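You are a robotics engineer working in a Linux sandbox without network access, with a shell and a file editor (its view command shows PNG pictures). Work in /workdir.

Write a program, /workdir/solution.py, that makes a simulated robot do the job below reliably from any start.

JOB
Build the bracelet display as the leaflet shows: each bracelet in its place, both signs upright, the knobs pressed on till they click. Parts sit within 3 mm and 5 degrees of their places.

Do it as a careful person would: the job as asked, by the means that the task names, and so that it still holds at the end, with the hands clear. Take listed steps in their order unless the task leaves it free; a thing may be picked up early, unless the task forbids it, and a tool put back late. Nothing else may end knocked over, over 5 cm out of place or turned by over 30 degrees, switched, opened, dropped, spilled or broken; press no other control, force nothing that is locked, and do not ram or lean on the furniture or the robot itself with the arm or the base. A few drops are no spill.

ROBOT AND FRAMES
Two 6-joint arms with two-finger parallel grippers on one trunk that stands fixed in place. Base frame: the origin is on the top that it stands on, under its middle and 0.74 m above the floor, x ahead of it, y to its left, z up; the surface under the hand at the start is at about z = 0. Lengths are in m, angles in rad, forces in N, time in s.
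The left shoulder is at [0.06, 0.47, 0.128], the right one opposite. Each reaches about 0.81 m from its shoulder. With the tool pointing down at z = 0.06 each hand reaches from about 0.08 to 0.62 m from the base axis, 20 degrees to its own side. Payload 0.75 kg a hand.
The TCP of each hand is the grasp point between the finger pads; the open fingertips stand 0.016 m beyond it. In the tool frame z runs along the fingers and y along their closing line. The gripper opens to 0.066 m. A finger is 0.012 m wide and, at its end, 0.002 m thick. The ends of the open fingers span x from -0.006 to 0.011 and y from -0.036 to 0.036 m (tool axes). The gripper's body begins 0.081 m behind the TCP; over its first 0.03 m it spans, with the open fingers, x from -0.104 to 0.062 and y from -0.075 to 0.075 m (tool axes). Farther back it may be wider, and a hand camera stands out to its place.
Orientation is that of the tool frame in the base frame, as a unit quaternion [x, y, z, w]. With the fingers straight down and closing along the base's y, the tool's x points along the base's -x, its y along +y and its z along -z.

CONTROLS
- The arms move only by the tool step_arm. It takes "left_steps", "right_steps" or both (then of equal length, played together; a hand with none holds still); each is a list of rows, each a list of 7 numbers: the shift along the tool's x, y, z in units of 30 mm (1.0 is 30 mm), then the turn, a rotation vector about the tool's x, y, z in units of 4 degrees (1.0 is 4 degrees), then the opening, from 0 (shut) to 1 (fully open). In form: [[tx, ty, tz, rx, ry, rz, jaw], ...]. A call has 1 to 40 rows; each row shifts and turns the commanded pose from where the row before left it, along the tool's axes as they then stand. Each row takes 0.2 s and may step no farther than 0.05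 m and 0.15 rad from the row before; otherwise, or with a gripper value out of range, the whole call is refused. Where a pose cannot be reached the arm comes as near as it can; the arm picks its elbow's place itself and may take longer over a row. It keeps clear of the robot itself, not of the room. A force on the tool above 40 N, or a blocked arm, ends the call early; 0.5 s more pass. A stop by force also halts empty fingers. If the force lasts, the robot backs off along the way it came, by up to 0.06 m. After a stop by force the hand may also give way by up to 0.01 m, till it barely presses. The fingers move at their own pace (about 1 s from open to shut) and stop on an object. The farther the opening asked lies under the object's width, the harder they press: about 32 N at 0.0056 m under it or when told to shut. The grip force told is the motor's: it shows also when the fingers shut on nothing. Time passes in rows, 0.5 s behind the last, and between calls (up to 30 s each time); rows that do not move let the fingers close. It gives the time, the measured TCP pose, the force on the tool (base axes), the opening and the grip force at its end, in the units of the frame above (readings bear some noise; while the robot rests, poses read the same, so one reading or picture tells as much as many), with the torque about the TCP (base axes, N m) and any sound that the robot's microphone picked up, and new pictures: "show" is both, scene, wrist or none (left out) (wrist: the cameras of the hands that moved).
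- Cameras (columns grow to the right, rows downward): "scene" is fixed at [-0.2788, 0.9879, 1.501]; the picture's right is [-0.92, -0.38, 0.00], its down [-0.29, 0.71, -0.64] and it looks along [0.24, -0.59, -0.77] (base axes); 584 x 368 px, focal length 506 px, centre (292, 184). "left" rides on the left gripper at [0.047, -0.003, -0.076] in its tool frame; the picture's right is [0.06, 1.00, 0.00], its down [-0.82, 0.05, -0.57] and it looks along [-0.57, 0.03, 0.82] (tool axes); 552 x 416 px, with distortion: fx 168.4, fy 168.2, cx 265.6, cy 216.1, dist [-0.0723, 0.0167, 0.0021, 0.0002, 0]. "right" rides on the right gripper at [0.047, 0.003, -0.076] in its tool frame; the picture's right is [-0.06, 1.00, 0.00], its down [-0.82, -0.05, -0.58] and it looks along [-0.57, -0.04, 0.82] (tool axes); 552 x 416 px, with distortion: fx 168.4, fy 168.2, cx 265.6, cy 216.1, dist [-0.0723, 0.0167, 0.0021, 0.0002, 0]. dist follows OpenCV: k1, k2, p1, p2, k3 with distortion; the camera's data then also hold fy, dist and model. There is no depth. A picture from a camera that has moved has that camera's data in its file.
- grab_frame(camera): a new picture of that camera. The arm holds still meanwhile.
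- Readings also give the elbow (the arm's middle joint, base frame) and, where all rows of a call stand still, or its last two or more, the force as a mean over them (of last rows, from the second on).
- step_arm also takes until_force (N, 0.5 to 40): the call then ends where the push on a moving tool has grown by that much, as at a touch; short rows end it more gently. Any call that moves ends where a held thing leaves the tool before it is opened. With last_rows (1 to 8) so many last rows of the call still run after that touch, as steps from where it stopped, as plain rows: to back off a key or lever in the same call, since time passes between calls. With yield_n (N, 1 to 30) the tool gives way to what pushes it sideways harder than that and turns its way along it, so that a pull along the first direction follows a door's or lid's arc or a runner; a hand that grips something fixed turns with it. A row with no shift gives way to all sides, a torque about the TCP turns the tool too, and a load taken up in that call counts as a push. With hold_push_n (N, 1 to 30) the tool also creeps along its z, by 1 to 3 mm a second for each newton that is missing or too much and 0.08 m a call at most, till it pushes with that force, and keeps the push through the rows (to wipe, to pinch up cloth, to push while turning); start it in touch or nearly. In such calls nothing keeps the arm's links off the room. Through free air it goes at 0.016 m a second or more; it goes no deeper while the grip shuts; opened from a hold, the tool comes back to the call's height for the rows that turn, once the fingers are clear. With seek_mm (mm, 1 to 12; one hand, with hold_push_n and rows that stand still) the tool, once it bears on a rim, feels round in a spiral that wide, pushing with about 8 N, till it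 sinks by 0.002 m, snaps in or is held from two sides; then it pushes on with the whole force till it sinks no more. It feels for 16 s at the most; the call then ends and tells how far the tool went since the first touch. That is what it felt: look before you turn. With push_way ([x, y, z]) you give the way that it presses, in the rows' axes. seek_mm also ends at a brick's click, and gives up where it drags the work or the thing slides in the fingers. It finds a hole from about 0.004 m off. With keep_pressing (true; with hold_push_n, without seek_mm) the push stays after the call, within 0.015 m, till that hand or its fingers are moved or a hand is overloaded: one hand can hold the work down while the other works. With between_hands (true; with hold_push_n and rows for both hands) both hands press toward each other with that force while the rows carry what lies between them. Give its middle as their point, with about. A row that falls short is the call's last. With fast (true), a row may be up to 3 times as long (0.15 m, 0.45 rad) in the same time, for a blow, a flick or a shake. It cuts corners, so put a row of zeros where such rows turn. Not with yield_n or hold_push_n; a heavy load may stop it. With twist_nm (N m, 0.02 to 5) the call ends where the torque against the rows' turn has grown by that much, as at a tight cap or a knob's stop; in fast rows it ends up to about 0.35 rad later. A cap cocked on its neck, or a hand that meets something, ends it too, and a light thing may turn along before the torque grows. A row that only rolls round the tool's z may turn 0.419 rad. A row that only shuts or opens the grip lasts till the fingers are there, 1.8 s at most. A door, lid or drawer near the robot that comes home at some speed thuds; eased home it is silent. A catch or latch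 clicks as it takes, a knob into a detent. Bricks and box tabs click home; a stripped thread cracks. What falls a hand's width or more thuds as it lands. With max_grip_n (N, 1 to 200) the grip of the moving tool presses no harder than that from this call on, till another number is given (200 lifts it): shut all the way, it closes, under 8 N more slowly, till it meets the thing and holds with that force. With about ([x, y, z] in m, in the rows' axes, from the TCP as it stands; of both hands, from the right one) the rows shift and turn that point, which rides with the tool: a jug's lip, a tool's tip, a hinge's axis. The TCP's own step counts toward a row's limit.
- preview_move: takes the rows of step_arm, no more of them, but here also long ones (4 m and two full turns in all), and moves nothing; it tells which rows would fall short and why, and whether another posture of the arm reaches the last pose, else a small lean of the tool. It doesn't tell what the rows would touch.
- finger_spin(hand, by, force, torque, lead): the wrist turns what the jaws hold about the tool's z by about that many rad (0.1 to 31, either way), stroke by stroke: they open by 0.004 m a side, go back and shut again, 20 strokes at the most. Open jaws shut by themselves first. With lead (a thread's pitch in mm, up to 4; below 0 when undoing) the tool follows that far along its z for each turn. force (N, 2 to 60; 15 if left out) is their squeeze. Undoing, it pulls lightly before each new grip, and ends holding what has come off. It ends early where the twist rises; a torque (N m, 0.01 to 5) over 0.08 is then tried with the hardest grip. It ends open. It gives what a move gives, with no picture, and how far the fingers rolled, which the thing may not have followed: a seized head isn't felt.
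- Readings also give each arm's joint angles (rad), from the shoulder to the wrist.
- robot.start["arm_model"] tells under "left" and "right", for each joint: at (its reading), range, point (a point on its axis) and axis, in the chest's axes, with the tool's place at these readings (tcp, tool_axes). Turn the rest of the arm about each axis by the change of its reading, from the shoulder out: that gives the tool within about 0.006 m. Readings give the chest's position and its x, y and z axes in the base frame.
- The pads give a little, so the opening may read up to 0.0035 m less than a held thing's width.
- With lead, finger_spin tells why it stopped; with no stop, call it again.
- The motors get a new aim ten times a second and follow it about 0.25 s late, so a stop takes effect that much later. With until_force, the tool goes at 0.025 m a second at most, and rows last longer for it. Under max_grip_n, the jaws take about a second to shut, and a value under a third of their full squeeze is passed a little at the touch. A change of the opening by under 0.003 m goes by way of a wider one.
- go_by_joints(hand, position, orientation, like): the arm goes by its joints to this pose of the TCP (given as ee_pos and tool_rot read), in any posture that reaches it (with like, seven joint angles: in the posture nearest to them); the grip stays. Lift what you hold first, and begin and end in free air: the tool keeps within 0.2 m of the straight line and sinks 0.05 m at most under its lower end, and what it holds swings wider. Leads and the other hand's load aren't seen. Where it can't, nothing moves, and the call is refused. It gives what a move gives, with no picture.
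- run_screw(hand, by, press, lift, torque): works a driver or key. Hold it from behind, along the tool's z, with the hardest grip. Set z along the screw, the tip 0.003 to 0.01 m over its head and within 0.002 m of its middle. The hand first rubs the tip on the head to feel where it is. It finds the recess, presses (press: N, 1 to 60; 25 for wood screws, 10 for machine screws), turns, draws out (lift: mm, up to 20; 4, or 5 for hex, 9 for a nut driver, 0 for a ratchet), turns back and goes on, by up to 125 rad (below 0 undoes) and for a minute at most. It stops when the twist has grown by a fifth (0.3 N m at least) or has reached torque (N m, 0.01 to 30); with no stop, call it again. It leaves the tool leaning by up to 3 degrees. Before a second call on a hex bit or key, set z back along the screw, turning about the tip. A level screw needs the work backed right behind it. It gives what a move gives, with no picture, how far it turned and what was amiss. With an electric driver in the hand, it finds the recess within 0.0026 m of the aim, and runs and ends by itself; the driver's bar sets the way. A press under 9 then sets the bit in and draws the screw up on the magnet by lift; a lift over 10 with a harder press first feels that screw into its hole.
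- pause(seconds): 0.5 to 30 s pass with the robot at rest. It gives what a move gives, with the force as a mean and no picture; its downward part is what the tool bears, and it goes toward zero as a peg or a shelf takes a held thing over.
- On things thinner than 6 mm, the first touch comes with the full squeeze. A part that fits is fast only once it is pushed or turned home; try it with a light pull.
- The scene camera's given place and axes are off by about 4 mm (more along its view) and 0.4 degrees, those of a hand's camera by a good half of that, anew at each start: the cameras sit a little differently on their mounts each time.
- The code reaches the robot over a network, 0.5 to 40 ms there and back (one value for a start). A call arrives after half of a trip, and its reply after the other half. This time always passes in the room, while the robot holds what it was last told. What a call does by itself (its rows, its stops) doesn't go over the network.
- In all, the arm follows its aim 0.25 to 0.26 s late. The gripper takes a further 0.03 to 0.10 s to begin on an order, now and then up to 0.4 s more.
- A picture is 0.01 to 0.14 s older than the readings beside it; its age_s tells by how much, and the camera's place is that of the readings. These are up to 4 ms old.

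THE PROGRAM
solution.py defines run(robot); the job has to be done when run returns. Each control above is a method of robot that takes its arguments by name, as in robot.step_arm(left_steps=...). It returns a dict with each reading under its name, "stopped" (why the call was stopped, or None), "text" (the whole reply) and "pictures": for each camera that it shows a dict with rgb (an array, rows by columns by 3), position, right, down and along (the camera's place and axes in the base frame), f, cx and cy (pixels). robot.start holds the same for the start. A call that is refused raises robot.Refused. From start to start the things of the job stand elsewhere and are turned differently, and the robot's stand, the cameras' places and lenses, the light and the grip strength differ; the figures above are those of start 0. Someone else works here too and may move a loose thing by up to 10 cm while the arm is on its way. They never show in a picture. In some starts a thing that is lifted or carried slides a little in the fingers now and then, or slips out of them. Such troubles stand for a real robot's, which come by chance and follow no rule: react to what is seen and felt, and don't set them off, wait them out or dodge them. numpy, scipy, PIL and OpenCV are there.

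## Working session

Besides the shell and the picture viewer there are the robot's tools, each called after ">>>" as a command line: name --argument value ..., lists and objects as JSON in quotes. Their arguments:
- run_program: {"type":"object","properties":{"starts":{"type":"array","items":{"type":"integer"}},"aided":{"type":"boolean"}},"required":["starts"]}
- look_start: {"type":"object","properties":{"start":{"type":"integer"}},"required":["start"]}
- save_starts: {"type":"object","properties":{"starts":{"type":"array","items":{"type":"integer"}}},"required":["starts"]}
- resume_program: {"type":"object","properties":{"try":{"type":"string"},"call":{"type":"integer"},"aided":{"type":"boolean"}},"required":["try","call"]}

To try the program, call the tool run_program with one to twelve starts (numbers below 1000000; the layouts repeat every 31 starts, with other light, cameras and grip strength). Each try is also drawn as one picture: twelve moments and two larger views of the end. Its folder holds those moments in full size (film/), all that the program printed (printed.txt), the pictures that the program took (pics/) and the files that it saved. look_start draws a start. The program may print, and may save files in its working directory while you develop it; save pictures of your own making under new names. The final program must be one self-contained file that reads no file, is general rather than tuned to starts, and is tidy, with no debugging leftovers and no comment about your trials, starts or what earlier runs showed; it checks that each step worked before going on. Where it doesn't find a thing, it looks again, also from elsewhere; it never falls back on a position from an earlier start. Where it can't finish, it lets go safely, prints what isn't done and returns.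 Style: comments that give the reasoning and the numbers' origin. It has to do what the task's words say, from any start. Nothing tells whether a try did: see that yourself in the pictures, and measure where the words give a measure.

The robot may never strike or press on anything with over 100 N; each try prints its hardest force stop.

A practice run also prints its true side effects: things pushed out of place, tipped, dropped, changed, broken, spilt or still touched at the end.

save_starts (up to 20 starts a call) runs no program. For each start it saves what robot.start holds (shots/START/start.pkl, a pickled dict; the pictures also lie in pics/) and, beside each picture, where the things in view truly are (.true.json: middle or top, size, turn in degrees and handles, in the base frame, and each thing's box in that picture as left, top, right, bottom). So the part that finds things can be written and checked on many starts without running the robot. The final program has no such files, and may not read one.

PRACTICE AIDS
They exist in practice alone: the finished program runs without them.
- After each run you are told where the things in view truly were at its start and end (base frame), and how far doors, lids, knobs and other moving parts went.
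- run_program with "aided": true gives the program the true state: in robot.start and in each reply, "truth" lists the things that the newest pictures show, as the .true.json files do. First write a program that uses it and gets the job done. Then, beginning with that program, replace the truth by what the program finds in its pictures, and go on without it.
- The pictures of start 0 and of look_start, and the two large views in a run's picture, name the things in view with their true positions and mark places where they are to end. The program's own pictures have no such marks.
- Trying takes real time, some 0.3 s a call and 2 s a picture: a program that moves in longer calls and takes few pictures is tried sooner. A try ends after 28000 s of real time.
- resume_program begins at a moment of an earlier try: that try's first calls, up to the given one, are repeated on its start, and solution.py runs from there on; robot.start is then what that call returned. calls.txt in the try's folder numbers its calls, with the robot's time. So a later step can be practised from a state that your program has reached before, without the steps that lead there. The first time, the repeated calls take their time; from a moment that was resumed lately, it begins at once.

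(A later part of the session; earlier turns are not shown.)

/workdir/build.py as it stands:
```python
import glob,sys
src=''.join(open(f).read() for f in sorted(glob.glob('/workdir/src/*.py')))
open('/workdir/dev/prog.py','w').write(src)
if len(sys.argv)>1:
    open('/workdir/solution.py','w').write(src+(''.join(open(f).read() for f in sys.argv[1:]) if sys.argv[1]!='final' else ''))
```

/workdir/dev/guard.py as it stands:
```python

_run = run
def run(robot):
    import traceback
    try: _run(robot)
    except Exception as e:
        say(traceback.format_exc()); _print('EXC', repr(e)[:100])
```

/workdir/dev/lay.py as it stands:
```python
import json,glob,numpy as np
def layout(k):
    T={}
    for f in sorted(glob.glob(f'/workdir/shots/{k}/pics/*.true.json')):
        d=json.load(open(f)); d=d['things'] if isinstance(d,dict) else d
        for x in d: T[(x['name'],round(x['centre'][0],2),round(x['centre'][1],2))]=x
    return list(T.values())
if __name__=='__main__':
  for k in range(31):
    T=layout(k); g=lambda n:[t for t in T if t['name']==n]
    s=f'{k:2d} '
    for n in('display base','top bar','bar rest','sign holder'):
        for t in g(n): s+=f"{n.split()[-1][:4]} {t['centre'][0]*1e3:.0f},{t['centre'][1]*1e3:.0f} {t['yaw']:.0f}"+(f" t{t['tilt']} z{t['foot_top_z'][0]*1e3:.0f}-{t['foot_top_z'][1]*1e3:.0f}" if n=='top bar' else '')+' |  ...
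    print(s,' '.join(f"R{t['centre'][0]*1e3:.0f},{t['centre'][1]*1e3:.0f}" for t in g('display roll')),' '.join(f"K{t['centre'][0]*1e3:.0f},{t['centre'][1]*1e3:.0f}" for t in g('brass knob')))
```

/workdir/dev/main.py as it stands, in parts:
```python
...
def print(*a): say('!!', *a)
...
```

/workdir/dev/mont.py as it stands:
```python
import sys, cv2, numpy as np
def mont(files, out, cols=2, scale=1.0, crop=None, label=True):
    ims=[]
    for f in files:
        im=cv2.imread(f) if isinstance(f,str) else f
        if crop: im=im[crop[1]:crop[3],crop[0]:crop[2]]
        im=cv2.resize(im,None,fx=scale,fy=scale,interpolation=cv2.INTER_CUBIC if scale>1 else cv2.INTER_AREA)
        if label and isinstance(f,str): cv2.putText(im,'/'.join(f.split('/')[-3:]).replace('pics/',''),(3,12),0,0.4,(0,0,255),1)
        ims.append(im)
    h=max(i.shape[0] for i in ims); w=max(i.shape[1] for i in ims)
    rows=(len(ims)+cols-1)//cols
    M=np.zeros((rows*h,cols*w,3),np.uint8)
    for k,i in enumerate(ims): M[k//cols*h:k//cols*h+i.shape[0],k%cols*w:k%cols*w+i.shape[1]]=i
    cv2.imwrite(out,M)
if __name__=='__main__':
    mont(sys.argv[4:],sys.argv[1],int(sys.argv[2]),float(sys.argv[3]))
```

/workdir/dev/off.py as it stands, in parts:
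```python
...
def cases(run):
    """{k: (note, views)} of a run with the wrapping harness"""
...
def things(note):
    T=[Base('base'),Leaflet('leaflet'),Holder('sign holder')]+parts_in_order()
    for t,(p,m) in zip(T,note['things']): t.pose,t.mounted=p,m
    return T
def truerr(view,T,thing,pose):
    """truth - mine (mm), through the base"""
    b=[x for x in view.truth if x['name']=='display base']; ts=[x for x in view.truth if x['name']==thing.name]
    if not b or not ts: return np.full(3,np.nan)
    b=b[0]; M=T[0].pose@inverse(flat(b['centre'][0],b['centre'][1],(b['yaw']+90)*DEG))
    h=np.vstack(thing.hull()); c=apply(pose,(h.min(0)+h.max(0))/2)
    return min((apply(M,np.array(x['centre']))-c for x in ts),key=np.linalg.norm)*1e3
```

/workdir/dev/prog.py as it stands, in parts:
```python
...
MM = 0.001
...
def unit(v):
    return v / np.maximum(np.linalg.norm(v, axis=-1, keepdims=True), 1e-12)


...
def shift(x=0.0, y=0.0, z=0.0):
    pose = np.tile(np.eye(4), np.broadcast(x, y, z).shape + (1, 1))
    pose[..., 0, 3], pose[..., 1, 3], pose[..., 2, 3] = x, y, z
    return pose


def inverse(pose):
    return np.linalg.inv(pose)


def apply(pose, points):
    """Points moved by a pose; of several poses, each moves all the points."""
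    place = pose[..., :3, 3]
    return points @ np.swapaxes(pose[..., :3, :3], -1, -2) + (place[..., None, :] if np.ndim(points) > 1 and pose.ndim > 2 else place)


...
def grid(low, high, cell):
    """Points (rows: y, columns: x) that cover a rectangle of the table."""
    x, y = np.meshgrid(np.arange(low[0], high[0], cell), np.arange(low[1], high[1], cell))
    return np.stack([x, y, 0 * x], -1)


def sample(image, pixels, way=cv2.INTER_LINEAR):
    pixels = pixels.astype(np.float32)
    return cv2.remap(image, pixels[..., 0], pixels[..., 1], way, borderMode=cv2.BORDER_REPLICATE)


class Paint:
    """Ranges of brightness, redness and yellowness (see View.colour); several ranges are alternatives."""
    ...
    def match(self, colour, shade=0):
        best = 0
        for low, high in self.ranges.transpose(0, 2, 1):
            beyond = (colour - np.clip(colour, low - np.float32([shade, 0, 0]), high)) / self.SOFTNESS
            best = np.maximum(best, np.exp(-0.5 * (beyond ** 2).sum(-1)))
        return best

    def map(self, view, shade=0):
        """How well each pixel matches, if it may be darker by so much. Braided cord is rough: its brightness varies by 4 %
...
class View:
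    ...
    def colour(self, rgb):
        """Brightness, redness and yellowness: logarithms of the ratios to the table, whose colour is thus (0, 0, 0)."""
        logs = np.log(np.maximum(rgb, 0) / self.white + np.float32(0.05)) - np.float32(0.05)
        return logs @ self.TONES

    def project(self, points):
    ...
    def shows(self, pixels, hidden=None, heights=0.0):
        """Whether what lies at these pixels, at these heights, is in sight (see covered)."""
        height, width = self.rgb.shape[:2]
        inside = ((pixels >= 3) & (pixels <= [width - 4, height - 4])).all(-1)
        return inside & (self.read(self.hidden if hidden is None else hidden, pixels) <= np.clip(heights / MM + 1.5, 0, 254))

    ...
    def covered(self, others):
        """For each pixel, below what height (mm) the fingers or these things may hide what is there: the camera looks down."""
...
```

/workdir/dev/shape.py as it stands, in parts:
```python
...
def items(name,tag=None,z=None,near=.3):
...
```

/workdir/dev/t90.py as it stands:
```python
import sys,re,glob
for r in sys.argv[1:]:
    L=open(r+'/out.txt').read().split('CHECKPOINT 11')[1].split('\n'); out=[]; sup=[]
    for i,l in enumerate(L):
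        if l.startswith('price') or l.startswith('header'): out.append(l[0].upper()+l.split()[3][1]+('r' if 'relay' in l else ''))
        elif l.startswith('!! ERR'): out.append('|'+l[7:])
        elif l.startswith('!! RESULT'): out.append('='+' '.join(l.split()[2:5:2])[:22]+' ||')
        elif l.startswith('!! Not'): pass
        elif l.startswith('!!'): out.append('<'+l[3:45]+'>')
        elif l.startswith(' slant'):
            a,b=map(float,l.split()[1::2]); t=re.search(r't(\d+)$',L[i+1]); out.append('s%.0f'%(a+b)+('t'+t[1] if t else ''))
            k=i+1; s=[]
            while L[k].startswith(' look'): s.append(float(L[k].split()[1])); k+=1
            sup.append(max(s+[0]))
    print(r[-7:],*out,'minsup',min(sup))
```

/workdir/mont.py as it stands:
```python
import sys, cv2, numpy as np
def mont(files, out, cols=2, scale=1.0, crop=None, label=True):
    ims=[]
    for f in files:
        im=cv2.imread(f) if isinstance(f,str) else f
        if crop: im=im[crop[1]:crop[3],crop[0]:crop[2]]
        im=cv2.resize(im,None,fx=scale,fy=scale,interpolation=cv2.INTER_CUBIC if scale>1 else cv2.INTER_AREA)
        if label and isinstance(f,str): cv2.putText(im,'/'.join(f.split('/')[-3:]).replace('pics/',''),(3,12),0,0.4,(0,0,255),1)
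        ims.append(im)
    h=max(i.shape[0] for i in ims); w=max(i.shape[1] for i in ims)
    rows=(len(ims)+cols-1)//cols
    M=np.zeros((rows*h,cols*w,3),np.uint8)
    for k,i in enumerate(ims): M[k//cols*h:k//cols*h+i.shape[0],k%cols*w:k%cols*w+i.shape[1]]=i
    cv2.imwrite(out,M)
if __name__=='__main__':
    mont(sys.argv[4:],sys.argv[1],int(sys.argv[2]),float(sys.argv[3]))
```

>>> run_program --starts '[6,11,13,15,22,27]' --aided true

```text
start 6: the program ran to its end; ended at 1164 s after 1012 calls; force stops 0; side effects: none; picture: runs/038_start6/film.png
truly, at the start (base frame, m): display base middle [0.385, -0.048, 0.022], turned -125.0 degrees; display roll middle [0.492, 0.243, 0.049], turned 49.0 degrees; display roll middle [0.412, -0.464, 0.049], turned -138.0 degrees; purple bracelet middle [0.054, -0.173, 0.009], turned 36.0 degrees; teal bracelet middle [0.104, 0.254, 0.009], turned -94.0 degrees; pink bracelet middle [0.464, -0.29, 0.009], turned -7.0 degrees; yellow bracelet middle [0.331, 0.159, 0.009], turned -12.0 degrees; white bracelet middle [0.228, 0.163, 0.009], turned 92.0 degrees; grey bracelet middle [0.289, -0.264, 0.009], turned 105.0 degrees; top bar middle [0.105, 0.075, 0.01], turned -98.0 degrees; header sign middle [0.203, -0.357, 0.035], turned -82.0 degrees; price sign middle [0.143, -0.365, 0.03], turned -82.0 degrees; brass knob middle [0.449, 0.143, 0.011], turned 46.0 degrees; brass knob middle [0.133, -0.047, 0.011], turned 96.0 degrees; hand crank middle [0.404, 0.32, 0.031], turned -180.0 degrees; cord hook middle [0.39, 0.375, 0.029], turned -90.0 degrees
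truly, at the end (base frame, m): display base middle [0.385, -0.048, 0.022], turned -125.0 degrees; display roll middle [0.432, -0.005, 0.071], turned 9.0 degrees; display roll middle [0.36, -0.106, 0.071], turned -177.0 degrees; purple bracelet middle [0.054, -0.173, 0.009], turned 36.0 degrees; teal bracelet middle [0.104, 0.254, 0.009], turned -94.0 degrees; pink bracelet middle [0.464, -0.29, 0.009], turned -7.0 degrees; yellow bracelet middle [0.331, 0.159, 0.009], turned -12.0 degrees; white bracelet middle [0.228, 0.163, 0.009], turned 92.0 degrees; grey bracelet middle [0.289, -0.264, 0.009], turned 105.0 degrees; top bar middle [0.396, -0.055, 0.11], turned -125.0 degrees; header sign middle [0.396, -0.056, 0.135], turned 54.0 degrees; price sign middle [0.349, -0.022, 0.042], turned 54.0 degrees; brass knob middle [0.432, -0.005, 0.121], turned 56.0 degrees; brass knob middle [0.36, -0.106, 0.121], turned 58.0 degrees; cover plate middle [0.26, 0.397, 0.013], turned -90.0 degrees; cord hook middle [0.39, 0.425, 0.029], turned -90.0 degrees

start 11: the program ran to its end; ended at 875 s after 760 calls; force stops 0; side effects: none; picture: runs/038_start11/film.png
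truly, at the start (base frame, m): display base middle [0.36, -0.13, 0.022], turned -90.0 degrees; display roll middle [0.464, -0.139, 0.049], turned -11.0 degrees; display roll middle [0.328, -0.32, 0.049], turned -158.0 degrees; purple bracelet middle [0.14, -0.248, 0.009], turned 109.0 degrees; teal bracelet middle [0.385, 0.147, 0.009], turned 125.0 degrees; pink bracelet middle [0.403, -0.319, 0.009], turned 93.0 degrees; yellow bracelet middle [0.257, 0.059, 0.009], turned 34.0 degrees; white bracelet middle [0.081, -0.131, 0.009], turned -169.0 degrees; grey bracelet middle [0.393, -0.462, 0.009], turned 151.0 degrees; top bar middle [0.21, -0.13, 0.022], turned -90.0 degrees; header sign middle [0.244, -0.402, 0.035], turned -100.0 degrees; price sign middle [0.185, -0.392, 0.03], turned -100.0 degrees; brass knob middle [0.461, 0.006, 0.011], turned -18.0 degrees; brass knob middle [0.268, -0.051, 0.011], turned 6.0 degrees; bar rest middle [0.21, -0.13, 0.006], turned -90.0 degrees; hand crank middle [0.404, 0.27, 0.031], turned -180.0 degrees
truly, at the end (base frame, m): display base middle [0.36, -0.13, 0.022], turned -90.0 degrees; display roll middle [0.374, -0.068, 0.071], turned -8.0 degrees; display roll middle [0.374, -0.192, 0.071], turned -169.0 degrees; purple bracelet middle [0.14, -0.248, 0.009], turned 109.0 degrees; teal bracelet middle [0.385, 0.147, 0.009], turned 125.0 degrees; pink bracelet middle [0.403, -0.319, 0.009], turned 93.0 degrees; yellow bracelet middle [0.257, 0.059, 0.009], turned 34.0 degrees; white bracelet middle [0.081, -0.131, 0.009], turned -169.0 degrees; grey bracelet middle [0.393, -0.462, 0.009], turned 151.0 degrees; top bar middle [0.373, -0.129, 0.11], turned -90.0 degrees; header sign middle [0.373, -0.129,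 0.135], turned 90.0 degrees; price sign middle [0.316, -0.13, 0.042], turned 90.0 degrees; brass knob middle [0.374, -0.068, 0.121], turned -25.0 degrees; brass knob middle [0.374, -0.192, 0.121], turned 37.0 degrees; sign holder middle [0.213, -0.398, 0.01], turned -100.0 degrees; cord hook middle [0.39, 0.425, 0.029], turned -90.0 degrees

start 13: the program ran to its end; ended at 1030 s after 834 calls; force stops 0; side effects: none; picture: runs/038_start13/film.png
truly, at the start (base frame, m): display base middle [0.376, -0.083, 0.022], turned -90.0 degrees; display roll middle [0.156, 0.245, 0.049], turned 173.0 degrees; display roll middle [0.451, -0.396, 0.049], turned 126.0 degrees; purple bracelet middle [0.06, -0.249, 0.009], turned 1.0 degrees; teal bracelet middle [0.138, 0.058, 0.009], turned -118.0 degrees; pink bracelet middle [0.449, -0.267, 0.009], turned 178.0 degrees; yellow bracelet middle [0.427, 0.12, 0.009], turned -4.0 degrees; white bracelet middle [0.312, 0.115, 0.009], turned 26.0 degrees; grey bracelet middle [0.325, -0.267, 0.009], turned 31.0 degrees; top bar middle [0.121, -0.108, 0.01], turned -120.0 degrees; header sign middle [0.259, -0.375, 0.035], turned -70.0 degrees; price sign middle [0.203, -0.396, 0.03], turned -70.0 degrees; brass knob middle [0.427, 0.254, 0.011], turned 4.0 degrees; brass knob middle [0.276, 0.217, 0.011], turned -139.0 degrees; bar rest middle [0.188, -0.153, 0.006], turned -61.0 degrees; sign holder middle [0.231, -0.386, 0.01], turned -70.0 degrees
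truly, at the end (base frame, m): display base middle [0.376, -0.082, 0.022], turned -90.0 degrees; display roll middle [0.389, -0.02, 0.071], turned -161.0 degrees; display roll middle [0.389, -0.144, 0.071], turned 122.0 degrees; purple bracelet middle [0.06, -0.249, 0.009], turned 1.0 degrees; teal bracelet middle [0.138, 0.058, 0.009], turned -118.0 degrees; pink bracelet middle [0.449, -0.267, 0.009], turned 178.0 degrees; yellow bracelet middle [0.427, 0.12, 0.009], turned -4.0 degrees; white bracelet middle [0.312, 0.115, 0.009], turned 26.0 degrees; grey bracelet middle [0.325, -0.267, 0.009], turned 31.0 degrees; top bar middle [0.389, -0.082, 0.11], turned -90.0 degrees; header sign middle [0.389, -0.081, 0.135], turned 90.0 degrees; price sign middle [0.332, -0.083, 0.042], turned 90.0 degrees; brass knob middle [0.389, -0.02, 0.121], turned -141.0 degrees; brass knob middle [0.389, -0.144, 0.121], turned -140.0 degrees; cover plate middle [0.26, 0.397, 0.013], turned -90.0 degrees; sign holder middle [0.231, -0.386, 0.01], turned -70.0 degrees

start 15: the program ran to its end; ended at 801 s after 722 calls; force stops 0; side effects: none; picture: runs/038_start15/film.png
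truly, at the start (base frame, m): display base middle [0.336, -0.08, 0.022], turned -86.0 degrees; display roll middle [0.09, 0.094, 0.049], turned 143.0 degrees; display roll middle [0.481, -0.104, 0.049], turned -152.0 degrees; purple bracelet middle [0.203, -0.253, 0.009], turned 48.0 degrees; teal bracelet middle [0.131, 0.278, 0.009], turned 113.0 degrees; pink bracelet middle [0.475, -0.2, 0.009], turned 101.0 degrees; yellow bracelet middle [0.295, 0.193, 0.009], turned 27.0 degrees; white bracelet middle [0.478, 0.184, 0.009], turned 169.0 degrees; grey bracelet middle [0.354, -0.341, 0.009], turned 101.0 degrees; top bar middle [0.172, 0.007, 0.022], turned 100.0 degrees; header sign middle [0.241, -0.365, 0.035], turned -84.0 degrees; price sign middle [0.181, -0.371, 0.03], turned -84.0 degrees; brass knob middle [0.38, 0.196, 0.011], turned -83.0 degrees; brass knob middle [0.44, 0.012, 0.011], turned -142.0 degrees; bar rest middle [0.196, -0.024, 0.006], turned -77.0 degrees; hand crank middle [0.404, 0.32, 0.031], turned -180.0 degrees
truly, at the end (base frame, m): display base middle [0.336, -0.08, 0.022], turned -86.0 degrees; display roll middle [0.346, -0.017, 0.071], turned 150.0 degrees; display roll middle [0.354, -0.141, 0.071], turned -155.0 degrees; purple bracelet middle [0.203, -0.253, 0.009], turned 48.0 degrees; teal bracelet middle [0.131, 0.278, 0.009], turned 113.0 degrees; pink bracelet middle [0.475, -0.2, 0.009], turned 101.0 degrees; yellow bracelet middle [0.295, 0.193, 0.009], turned 27.0 degrees; white bracelet middle [0.478, 0.184, 0.009], turned 169.0 degrees; grey bracelet middle [0.354, -0.341, 0.009], turned 101.0 degrees; top bar middle [0.35, -0.078, 0.11], turned 94.0 degrees; header sign middle [0.35, -0.078, 0.135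], turned 94.0 degrees; price sign middle [0.292, -0.084, 0.042], turned 94.0 degrees; brass knob middle [0.346, -0.017, 0.121], turned -38.0 degrees; brass knob middle [0.354, -0.141, 0.121], turned -138.0 degrees; cover plate middle [0.26, 0.397, 0.013], turned -90.0 degrees; sign holder middle [0.211, -0.369, 0.01], turned -84.0 degrees

start 22: the program ran to its end; ended at 950 s after 813 calls; force stops 0; side effects: none; picture: runs/038_start22/film.png
truly, at the start (base frame, m): display base middle [0.372, -0.08, 0.022], turned -89.0 degrees; display roll middle [0.333, 0.212, 0.049], turned -69.0 degrees; display roll middle [0.238, -0.403, 0.049], turned -21.0 degrees; purple bracelet middle [0.397, -0.439, 0.009], turned 147.0 degrees; teal bracelet middle [0.087, -0.092, 0.009], turned -173.0 degrees; pink bracelet middle [0.446, -0.325, 0.009], turned 156.0 degrees; yellow bracelet middle [0.519, 0.179, 0.009], turned 63.0 degrees; white bracelet middle [0.224, 0.116, 0.009], turned -39.0 degrees; grey bracelet middle [0.336, -0.274, 0.009], turned 8.0 degrees; top bar middle [0.257, -0.047, 0.015], turned -75.0 degrees; header sign middle [0.203, -0.267, 0.035], turned -99.0 degrees; price sign middle [0.144, -0.257, 0.03], turned -99.0 degrees; brass knob middle [0.484, -0.014, 0.011], turned -40.0 degrees; brass knob middle [0.231, 0.24, 0.011], turned -109.0 degrees; bar rest middle [0.23, -0.092, 0.006], turned -76.0 degrees; sign holder middle [0.173, -0.262, 0.01], turned -99.0 degrees
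truly, at the end (base frame, m): display base middle [0.372, -0.08, 0.022], turned -89.0 degrees; display roll middle [0.384, -0.018, 0.071], turned -49.0 degrees; display roll middle [0.386, -0.142, 0.071], turned 53.0 degrees; purple bracelet middle [0.397, -0.439, 0.009], turned 147.0 degrees; teal bracelet middle [0.087, -0.092, 0.009], turned -173.0 degrees; pink bracelet middle [0.446, -0.325, 0.009], turned 156.0 degrees; yellow bracelet middle [0.519, 0.179, 0.009], turned 63.0 degrees; white bracelet middle [0.224, 0.116, 0.009], turned -39.0 degrees; grey bracelet middle [0.336, -0.274, 0.009], turned 8.0 degrees; top bar middle [0.385, -0.079, 0.11], turned -89.0 degrees; header sign middle [0.385, -0.078, 0.135], turned 91.0 degrees; price sign middle [0.328, -0.081, 0.042], turned 91.0 degrees; brass knob middle [0.386, -0.142, 0.121], turned -38.0 degrees; brass knob middle [0.384, -0.018, 0.121], turned 15.0 degrees; cover plate middle [0.26, 0.397, 0.013], turned -90.0 degrees; cord hook middle [0.39, 0.475, 0.029], turned -90.0 degrees

start 27: the program ran to its end; ended at 777 s after 572 calls; force stops 0; side effects: none; picture: runs/038_start27/film.png
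truly, at the start (base frame, m): display base middle [0.355, -0.027, 0.022], turned 85.0 degrees; display roll middle [0.265, 0.197, 0.049], turned -77.0 degrees; display roll middle [0.237, -0.188, 0.049], turned 147.0 degrees; purple bracelet middle [0.128, -0.215, 0.009], turned 21.0 degrees; teal bracelet middle [0.169, 0.138, 0.009], turned 115.0 degrees; pink bracelet middle [0.379, -0.334, 0.009], turned -8.0 degrees; yellow bracelet middle [0.571, 0.184, 0.009], turned 1.0 degrees; white bracelet middle [0.401, 0.206, 0.009], turned -178.0 degrees; grey bracelet middle [0.519, -0.345, 0.009], turned 5.0 degrees; top bar middle [0.129, -0.024, 0.01], turned -44.0 degrees; header sign middle [0.221, -0.366, 0.035], turned -72.0 degrees; price sign middle [0.164, -0.385, 0.03], turned -72.0 degrees; brass knob middle [0.494, -0.082, 0.011], turned -77.0 degrees; brass knob middle [0.474, 0.079, 0.011], turned 158.0 degrees; bar rest middle [0.224, -0.069, 0.006], turned -71.0 degrees; hand crank middle [0.404, 0.32, 0.031], turned -180.0 degrees
truly, at the end (base frame, m): display base middle [0.355, -0.027, 0.022], turned 85.0 degrees; display roll middle [0.347, 0.036, 0.071], turned 135.0 degrees; display roll middle [0.336, -0.087, 0.071], turned -41.0 degrees; purple bracelet middle [0.128, -0.215, 0.009], turned 21.0 degrees; teal bracelet middle [0.169, 0.138, 0.009], turned 115.0 degrees; pink bracelet middle [0.379, -0.334, 0.009], turned -8.0 degrees; yellow bracelet middle [0.571, 0.184, 0.009], turned 1.0 degrees; white bracelet middle [0.401, 0.206, 0.009], turned -178.0 degrees; grey bracelet middle [0.519, -0.345, 0.009], turned 5.0 degrees; top bar middle [0.342, -0.026, 0.11], turned -95.0 degrees; header sign middle [0.222, -0.366, 0.035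], turned -71.0 degrees; price sign middle [0.211, 0.094, 0.002], turned 40.0 degrees; brass knob middle [0.336, -0.087, 0.121], turned -57.0 degrees; brass knob middle [0.347, 0.036, 0.121], turned 171.0 degrees; cover plate middle [0.26, 0.397, 0.013], turned -90.0 degrees; sign holder middle [0.194, -0.376, 0.01], turned -71.0 degrees
```

```bash
cd /workdir; python3 dev/t90.py runs/038*; sed -n '/CHECKPOINT 11/,$p' runs/038_start27/out.txt | cut -c1-130 | head -40; sed -n '/CHECKPOINT 11/,$p' runs/038_start27/out.txt | tail -5 | cut -c1-150
```

```text
start11 P0 s-0 |2 P0 s-8t8 P0 s-9t8 s-8t7 P0 s-8t7 s-8t7 P0 s-8t7 s-0 |-2 P0 s6t7 P0 s6t7 s-0 |0 P0 s-1 =0.5/0/0/0 302.8/-100/- || H0 s0 |0 H0 s0 |4 H0 s0 |-4 H0 s0 |2 H0 s1 |-2 H0 s0 |0 H0 s0 |0 H0 s0 =0.5/0/0/0 1.4/0/0/0 || minsup 0.9
start13 P0 s0 |2 P0 s-8t8 P0 s-10t8 s-8t7 P0 s-8t7 s-8t7 P0 s-8t7 s-7t7 P0 s-8t7 s-7t7 P0 s-7t7 s-0 |-2 P0 s-1 |0 P0 s-9t7 P0 s-9t7 s-1 =0.5/0/0/0 319.2/-100/2 || H0 s-0 |0 H0 s0 |4 H0 s1 |-4 H0 s6t5 H0 s5t5 s0 |2 H0 s1 |-2 H0 s1 |0 H0 s1 |0 H0 s-0 =1.1/0/0/0 1.4/0/0/0 || minsup 0.75
start15 P0 s-0 |2 P0 s-0 |-2 P0 s-2 |0 P0 s0 =1.0/0/0/0 305.7/-100/2 || H0 s-0 |0 H0 s1 |4 H0 s-6t6 H0 s-6t6 s-5t5 H0 s-6t5 s-0 |-4 H0 s1 |2 H0 s-0 |-2 H0 s-0 |0 H0 s-0 |0 H0 s0 =1.0/0/0/0 1.0/0/0/0 || minsup 0.79
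start22 P0 s-1 |2 P0 s-7t8 P0 s-8t8 s-8t7 P0 s-6t7 s-1 |-2 P0 s6t8 P0 s6t8 s5t7 P0 s7t7 s5t7 P0 s6t7 s-1 |0 P0 s-0 =0.5/0/0/0 262.5/-100/- || H0 s0 |0 H0 s1 |4 H0 s-6t6 H0 s-6t6 s-5t5 H0 s-4t5 s1 |-4 H0 s0 |2 H0 s0 |-2 H0 s0 |0 H0 s0 |0 H0 s0t7 H0 s1t7 s0 =0.5/0/0/0 2.0/0/0/0 || minsup 0.84
start27 P0r P0 s-1 <price sign: it isn't where it was> P0 s-0 <price sign: it isn't in the fingers> P0 s0 <price sign: the fingers are held up> P0 s-0t7 P0 s-0t7 <price sign: it isn't in the fingers> P0 s-0t7 <price sign: the fingers are held up> P0r s0t7 <price sign: it isn't where it was> P0 s0t7 <price sign: it isn't where it was> <find sign holder [188.4 -379.4 -2.3] T[2.7> P0r P0 <price sign: no grasp is in reach and clear> P0 s-0t7 <price sign: it isn't in the fingers> P0 s1t7 <price sign: it isn't where it was> P0 s0t7 s-0t7 P0r s-2t7 P0 s0t90 <price sign: it isn't where it was> <find sign holder [188.5 -379.6 -1.6] T[3.7> P0r P0 <price sign: no grasp is in reach and clear> P0 s1t90 <price sign: it isn't in the fingers> P0 s-1t90 <price sign: it isn't in the fingers> P0 s0t90 <price sign: it isn't where it was> P0r s0t90 <price sign: it isn't where it was> <find sign holder [188.2 -379.3 -2.4] T[3.0> P0r <price sign: it isn't where it was> P0 s0t90 <price sign: it isn't where it was> <Giving up: the price sign won't go into it> minsup 0.29
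_start6 P1r P0 s0 s-1 |2 P0 s-8t7 P0 s-8t7 s-2 |-2 P0 s7t7 P0 s7t7 s6t7 P0 s5t7 s6t7 P0 s6t7 s-1 |0 P0 s-0 =0.7/0/-1/0 358.3/-100/ || H0 s-6t5 H0 s-5t5 s-5t5 H0 s-5t5 s0 |0 H0 s-1t3 H0 s-0t3 s0 |4 H0 s-6t6 H0 s-6t6 s-5t5 H0 s-5t5 s-0 |-4 H0 s-0 |2 H0 s-0 |-2 H0 s-0 |0 H0 s-0 |0 H0 s-0 =0.7/0/-1/0 0.5/0/-1/0 || minsup 0.8
CHECKPOINT 11 call 225 t 275.3 cpu 12
price c225 r g0 y90 l-36 $9.7 relay[14.0 0.0] t0
 look#37 0.88 [-0.0 0.7 1.9][-0.0 0.0 0.1] T[0.4 -0.2 -2.4]y-0
 last#38 0.76 [-0.2 -0.1 -0.1][0.0 0.0 0.0]
 held#39 0.61 w48.9 [0.5 -0.2 0.2][-0.1 -0.8 0.0]
 base#40 0.89 [0.7 0.3 -0.7]
 feel 9 5
 release [0.2 0.0 1.8]
price c256 r g0 y270 l12 $1.8 
 slant -0.5 of -0.2
 look#41 0.54 [-1.8 -0.3 -1.0][0.1 -0.1 1.1] T[0.7 0.1 1.1]y-1
!! price sign: it isn't where it was
price c263 r g0 y270 l0 $3.0 
 base#42 0.62/0.73 [-0.7 0.2 -0.2]
 slant -0.5 of 0.2
 look#43 0.27 [-0.2 0.5 0.0][-0.0 -0.1 0.0] T[-59.5 5.2 88.5]y0
 look#44 0.27 [0.1 0.2 0.1][-0.0 -0.0 -0.1] T[-57.7 5.3 88.4]y0
 look#45 0.72 [0.1 -3.3 -0.1][0.0 0.2 -0.3] T[-62.0 9.3 88.7]y1
 base#46 0.73 [0.4 -0.3 0.1]
!! price sign: it isn't in the fingers
price c283 r g0 y90 l0 $3.9 
 base#47 0.60/0.86 [-0.4 0.1 0.3]
 slant 0.5 of -0.1
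 look#48 0.38 [-0.9 1.7 -0.4][-0.1 -0.5 0.1] T[-59.3 4.3 88.6]y-0
 look#49 0.65 [-1.5 -2.0 -0.3][-0.1 -0.6 0.1] T[-56.6 7.9 88.6]y-0
 look#50 0.22 [0.1 0.1 0.0][-0.0 0.1 0.0] T[-62.6 6.2 88.3]y-0
 base#51 0.89 [-0.4 0.2 -2.3]
!! price sign: the fingers are held up
price c296 r g0 y270 l12 $2.3 
 base#52 0.58/0.69 [0.4 -0.2 -0.6]
 slant 0.0 of -0.1
 look#53 0.32 [-0.2 -0.7 -0.1][-0.0 0.0 0.0] T[-52.8 8.1 90.5]y-0t7
 look#54 0.27 [-0.3 0.4 0.2][-0.0 -0.2 -0.0] T[-50.6 6.8 90.3]y-0t7
 look#55 0.66 [2.0 -1.4 -0.9][0.1 1.0 -0.2] T[-57.3 9.0 91.4]y0t7
price c301 r g0 y270 l0 $4.1 
 base#56 0.60/0.73 [-0.1 0.1 -0.8]
 slant -0.5 of -0.0
 look#57 0.29 [0.6 0.8 -0.1][0.0 0.2 0.0] T[-55.7 8.4 91.1]y0t7
 look#58 0.24 [0.4 1.6 -0.1][0.0 0.1 0.1] T[-53.5 7.3 91.2]y0t7
 look#59 0.73 [1.8 1.5 -0.7][0.1 0.7 -0.0] T[-59.2 7.9 91.9]y0t7
!! price sign: it isn't where it was
!! Giving up: the price sign won't go into its place.
!! Not done: purple bracelet, teal bracelet, pink bracelet, yellow bracelet, white bracelet, grey bracelet, price sign, header sign
END t 777.0 cpu 30
VERDICT disp 0.6/0/-0/0 disp 0.5/0/0/0 purp 246.6/-22/1/0 teal 202.2/-22/145/0 pink 249.3/-40/-3/0 yell 266.4/-40/6/0 whit 301.5/-58/-148/0 grey 417.2
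```

```bash
cd /workdir; python3 - <<'E'
import cv2,glob,numpy as np
ims=[]
for k in (41,45):
    im=cv2.imread(glob.glob('runs/038_start27/o%03d_*'%k)[0]); ims.append(np.hstack([im[0:560,230:830],im[0:560,1104+230:1104+830]]))
cv2.imwrite('tmp/a.png',np.vstack(ims))
E
```

```text
(no output)
```

View /workdir/tmp/a.png

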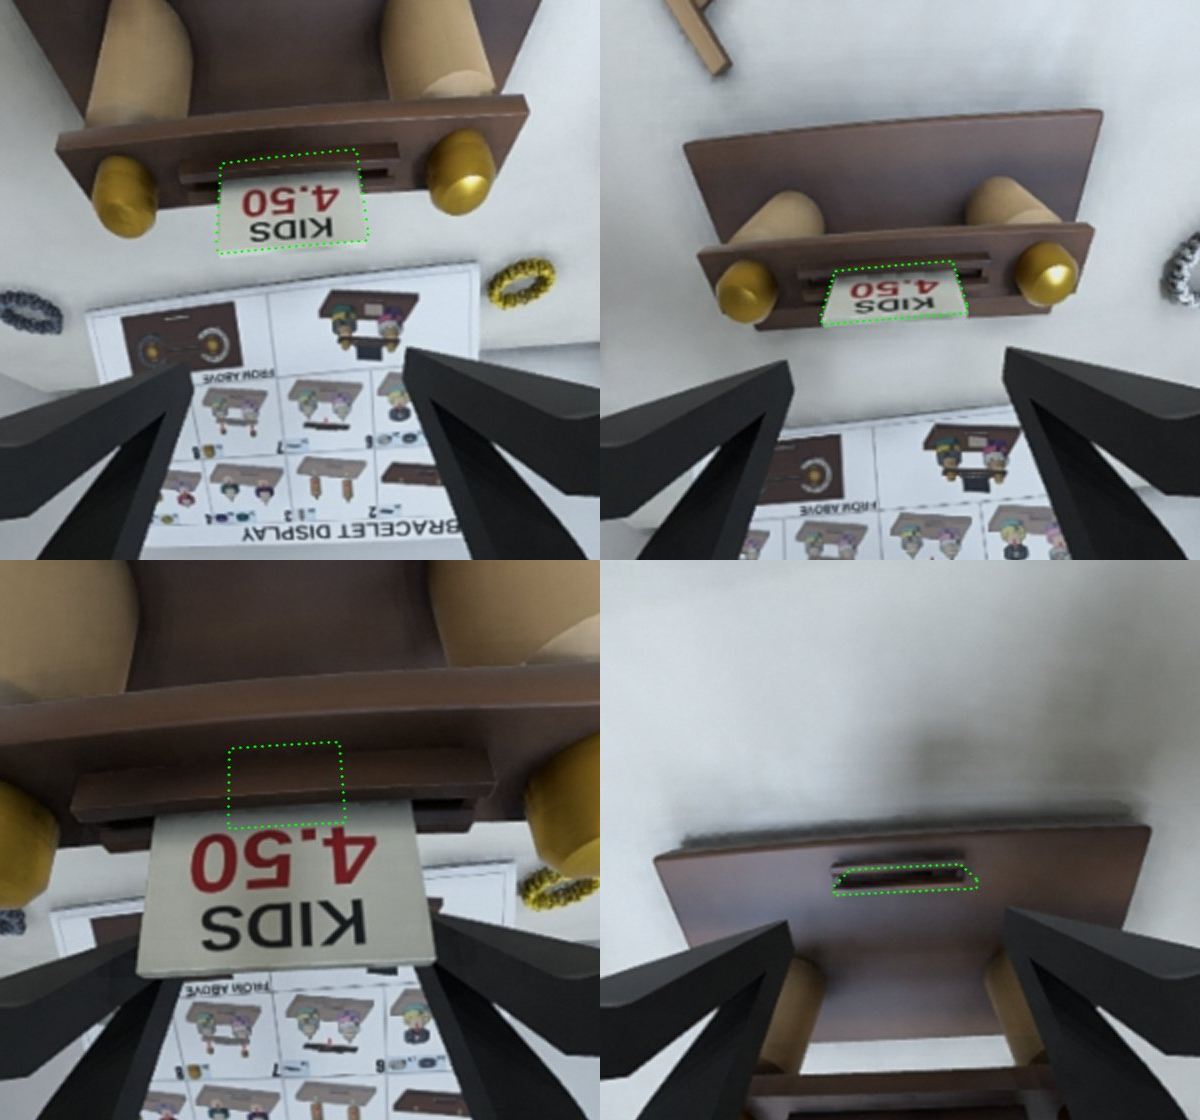

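```bash
cd /workdir; sed -n '/CHECKPOINT 12/,/ERR/p' runs/038_start6/out.txt | grep -v base | cut -c1-110 | head -12; cat > dev/t94.py <<'E'
from off import *
from multiprocessing import Pool
INK={'p':Paint([(-1.6,-.3),(.4,2),(-.2,1)]),'h':Paint([(-1.6,0),(0,.4),(.5,2.5)])}
def one(run):
    C=cases(run); out=[]; last=None
    for k,(n,V) in C.items():
        if 'sign' not in n['thing'] or n['what']!='look' or len(V)<2 or V[0].rgb.tobytes()==last: continue
        last=V[0].rgb.tobytes(); T=things(n); t=[x for x in T if x.name==n['thing']][0]; v=V[0]; p=n['pose']
        tr=[x for x in v.truth if x['name']==t.name]
        if not tr: continue
        e=truerr(v,T,t,p); oth=[x for x in T if x is not t and x.pose is not None]
        face=grid(7*MM-t.size/2,t.size/2-7*MM,.5*MM)[...,[0,2,1]]; P=apply(p@shift(z=t.size[1]/2+3*MM),face); px=v.project(P)
        sh=v.shows(px,v.covered([o for o in oth if o.mounted]),P[...,2]).mean(); c=v.colour(sample(v.rgb,px))
        out.append((t.name[0],'absent' if np.linalg.norm(e)>30 else 'there','hold' if p[2,3]<.015 else 'base' if p[2,3]<.05 else 'bar',sh>.8,t.paint.match(c).mean(),INK[t.name[0]].match(c).mean(),sh,abs(unit(apply(inverse(p),v.pose[:3,3]))[1])))
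    return out
R=[x for o in Pool(6).map(one,sorted(r for a in sys.argv[1:] for r in glob.glob('runs/%s*'%a))) for x in o]
import itertools as it
for key,g in it.groupby(sorted(R,key=lambda x:x[:4]),key=lambda x:x[:4]):
    a=np.array([x[4:] for x in g]); print(*key,len(a),*[n+str(np.percentile(a[:,i],[0,50,100])) for i,n in enumerate(['ground','ink','shown','angle'])])
E
python3 dev/t94.py 036 037 038; cat dev/t26.py
```

```text
CHECKPOINT 12 call 515 t 612.6 cpu 20
header c515 r g0 y0 l12 $0.4 
 look#158 0.96 [-0.3 0.5 0.1][0.2 -0.1 -0.0] T[-4.1 2.1 -1.1]y-1
 last#159 0.89 [-0.1 0.3 0.0][-0.0 0.0 -0.0]
 held#160 0.92 w1.9 [-0.2 -0.2 0.1][0.2 -0.0 0.1]
 feel 9 5
 release [2.7 3.4 2.7]
 slant -6.0 of 0.0
 look#163 0.76 [0.6 0.3 -1.4][0.2 0.2 -0.2] T[4.5 6.8 1.5]y-1t5
 look#164 0.26 [0.1 2.1 -0.1][-0.5 -0.7 0.3] T[3.3 6.2 0.3]y-1t5
 look#165 0.44 [1.6 -0.6 0.7][0.5 0.7 -0.1] T[5.4 6.2 -0.5]y-1t5
 look#166 0.78 [2.5 2.4 -1.2][0.1 0.0 -0.1] T[0.4 1.4 0.9]y-1t5
h there bar True 160 ground[0.64 0.68 0.73] ink[0.08 0.12 0.14] shown[1. 1. 1.] angle[0.57 0.62 0.68]
h there hold True 16 ground[0.6  0.65 0.69] ink[0.07 0.1  0.15] shown[1. 1. 1.] angle[0.5  0.62 0.63]
p absent bar True 2 ground[0.71 0.75 0.79] ink[0. 0. 0.] shown[1. 1. 1.] angle[0.6  0.62 0.64]
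p absent base False 12 ground[0.   0.01 0.09] ink[0.02 0.04 0.07] shown[0. 0. 0.] angle[0.59 0.61 0.62]
p absent base True 1 ground[0.17 0.17 0.17] ink[0. 0. 0.] shown[1. 1. 1.] angle[0.63 0.63 0.63]
p absent hold True 3 ground[0.3  0.33 0.34] ink[0. 0. 0.] shown[1. 1. 1.] angle[0.31 0.34 0.35]
p there bar True 6 ground[0.66 0.71 0.76] ink[0.11 0.19 0.2 ] shown[1. 1. 1.] angle[0.56 0.61 0.62]
p there base True 120 ground[0.68 0.76 0.82] ink[0.05 0.11 0.19] shown[1. 1. 1.] angle[0.6  0.63 0.64]
p there hold True 18 ground[0.71 0.76 0.82] ink[0.03 0.1  0.16] shown[1. 1. 1.] angle[0.33 0.61 0.64]
# planner on all layouts from the truth
from off import *
from lay import layout
import os; os.chdir('/workdir')
def world(k):
    T=layout(k); st=pickle.load(open(f'shots/{k}/start.pkl','rb')); e=Job(Fake(st)); g=lambda n:[t for t in T if t['name']==n]
    b=g('display base')[0]; e.base.pose=flat(*b['centre'][:2],(b['yaw']+90)*DEG)
    for a in e.arms: a.joints=a.solve(hand_pose([0.26,0.45*np.sign(a.shoulder[1]),0.26]))[0]
    used=[]
    for p in e.parts:
        ts=[t for t in g(p.name) if not any(t is u for u in used)]
        if ts:
            t=ts[0]; used.append(t); p.pose=tpose(t)
            if isinstance(p,Bar) and t['tilt']: p.pose=tpose(t,.008)@turn(0 if t['tilt']>25 else 1,t['tilt']*DEG)
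    h,pr=e.parts[12].pose,e.parts[11].pose
    if h is not None: e.holder.pose=h@turn(2,0 if pr is None or (inverse(h)@pr)[1,3]<0 else np.pi)@inverse(Holder.SLOTS['header sign'])
    L=[t for t in T if 'leaflet' in t['name'] or 'card' in t['name']]
    e.world.clutter=cKDTree([[0,0,-1]]); e.share_out()
    return e
if __name__=='__main__':
  for k in map(int,sys.argv[1:]) if sys.argv[1:] else range(31):
    e=world(k); B=e.base.pose; s='%2d'%k
    for p in e.parts:
        s+='|'+p.name[:2]
        if p.pose is None: s+='?'; p.pose=B@p.place; continue
        try:
            for _ in range(3):
                m=plan(e.world,p,B); s+=f" {m.arm.side[0]}{chr(39)*p.grips.index(m.grip)}{m.grip.leans[m.index[1]]:.0f}"+(f":{m.cost:.0f}" if m.cost>2.5 else ''); p.pose=B@m.goal if m.fitted else m.goal
                if m.final: break
        except Interrupted as x: s+=' NONE'; p.pose=B@p.place
    print(s)
```

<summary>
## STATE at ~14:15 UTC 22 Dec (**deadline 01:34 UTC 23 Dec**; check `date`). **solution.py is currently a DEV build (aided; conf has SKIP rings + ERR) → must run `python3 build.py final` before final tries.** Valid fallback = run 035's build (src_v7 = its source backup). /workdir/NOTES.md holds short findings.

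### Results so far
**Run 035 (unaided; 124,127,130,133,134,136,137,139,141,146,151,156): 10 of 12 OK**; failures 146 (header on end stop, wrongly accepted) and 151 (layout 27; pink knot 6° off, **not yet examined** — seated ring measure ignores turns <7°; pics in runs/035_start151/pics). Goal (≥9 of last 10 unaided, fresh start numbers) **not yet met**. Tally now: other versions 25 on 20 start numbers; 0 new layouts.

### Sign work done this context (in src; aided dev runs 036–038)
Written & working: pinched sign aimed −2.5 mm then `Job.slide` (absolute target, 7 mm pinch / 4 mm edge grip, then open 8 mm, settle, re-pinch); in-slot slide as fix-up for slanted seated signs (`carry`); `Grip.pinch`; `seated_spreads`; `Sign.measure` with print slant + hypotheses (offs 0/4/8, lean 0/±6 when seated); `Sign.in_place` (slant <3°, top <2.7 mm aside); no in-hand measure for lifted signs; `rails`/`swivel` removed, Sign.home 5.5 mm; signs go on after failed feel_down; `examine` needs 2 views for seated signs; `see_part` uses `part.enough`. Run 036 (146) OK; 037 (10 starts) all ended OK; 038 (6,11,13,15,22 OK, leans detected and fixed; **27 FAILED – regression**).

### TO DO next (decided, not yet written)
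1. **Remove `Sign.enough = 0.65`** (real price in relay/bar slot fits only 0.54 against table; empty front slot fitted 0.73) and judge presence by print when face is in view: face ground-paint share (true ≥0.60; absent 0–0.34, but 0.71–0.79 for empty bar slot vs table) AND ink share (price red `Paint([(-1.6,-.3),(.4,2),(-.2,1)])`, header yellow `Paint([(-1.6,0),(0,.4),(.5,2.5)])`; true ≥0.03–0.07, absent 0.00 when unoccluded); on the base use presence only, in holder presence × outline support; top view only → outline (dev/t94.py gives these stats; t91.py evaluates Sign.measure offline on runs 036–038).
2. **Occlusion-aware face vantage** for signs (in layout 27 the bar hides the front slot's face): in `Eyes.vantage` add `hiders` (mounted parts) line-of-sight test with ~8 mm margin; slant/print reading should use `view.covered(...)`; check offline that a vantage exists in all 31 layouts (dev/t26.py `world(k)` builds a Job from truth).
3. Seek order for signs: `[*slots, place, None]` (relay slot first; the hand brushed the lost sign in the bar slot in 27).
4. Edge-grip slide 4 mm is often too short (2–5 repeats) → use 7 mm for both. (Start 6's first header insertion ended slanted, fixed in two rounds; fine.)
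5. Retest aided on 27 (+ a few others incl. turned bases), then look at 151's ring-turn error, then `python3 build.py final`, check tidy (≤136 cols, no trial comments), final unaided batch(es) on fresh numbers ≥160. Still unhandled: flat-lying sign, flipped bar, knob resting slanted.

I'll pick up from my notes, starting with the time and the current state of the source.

```bash
cd /workdir && wc -l src/* && cat dev/conf.py && cat mk.sh
```

```text
   143 src/10_core.py
   272 src/20_pictures.py
   110 src/22_ringfit.py
   421 src/25_parts.py
   208 src/30_arm.py
    89 src/40_calibration.py
   203 src/50_world.py
   165 src/60_eyes.py
   348 src/70_job.py
  1959 total
STOP = 99
SKIP = [2,3,4,5,6,7]
ERR={11:[2,-2,0],12:[0,4,-4,2,-2,0,0]}
#!/bin/bash
# mk.sh [STOP [rundir checkpoint]] : dev build
cd /workdir
echo "STOP = ${1:-99}" > dev/conf.py
if [ -n "$2" ]; then c=$(grep "^CHECKPOINT $3 " $2/out.txt | head -1 | cut -d' ' -f4); echo "RESUME = ('/workdir/$2', $3, $c)" >> dev/conf.py; echo call $c; fi
[ -n "$SKIP" ] && echo "SKIP = $SKIP" >> dev/conf.py
[ -n "$DROP" ] && echo "DROP = $DROP" >> dev/conf.py
[ -n "$PER" ] && echo "import os as _os; globals().update(($PER).get(int(_os.getcwd().split('start')[-1]), {}))" >> dev/conf.py
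python3 build.py dev/logtail.py dev/main.py dev/conf.py dev/guard.py && python3 -c "import ast;ast.parse(open('solution.py').read())"
```

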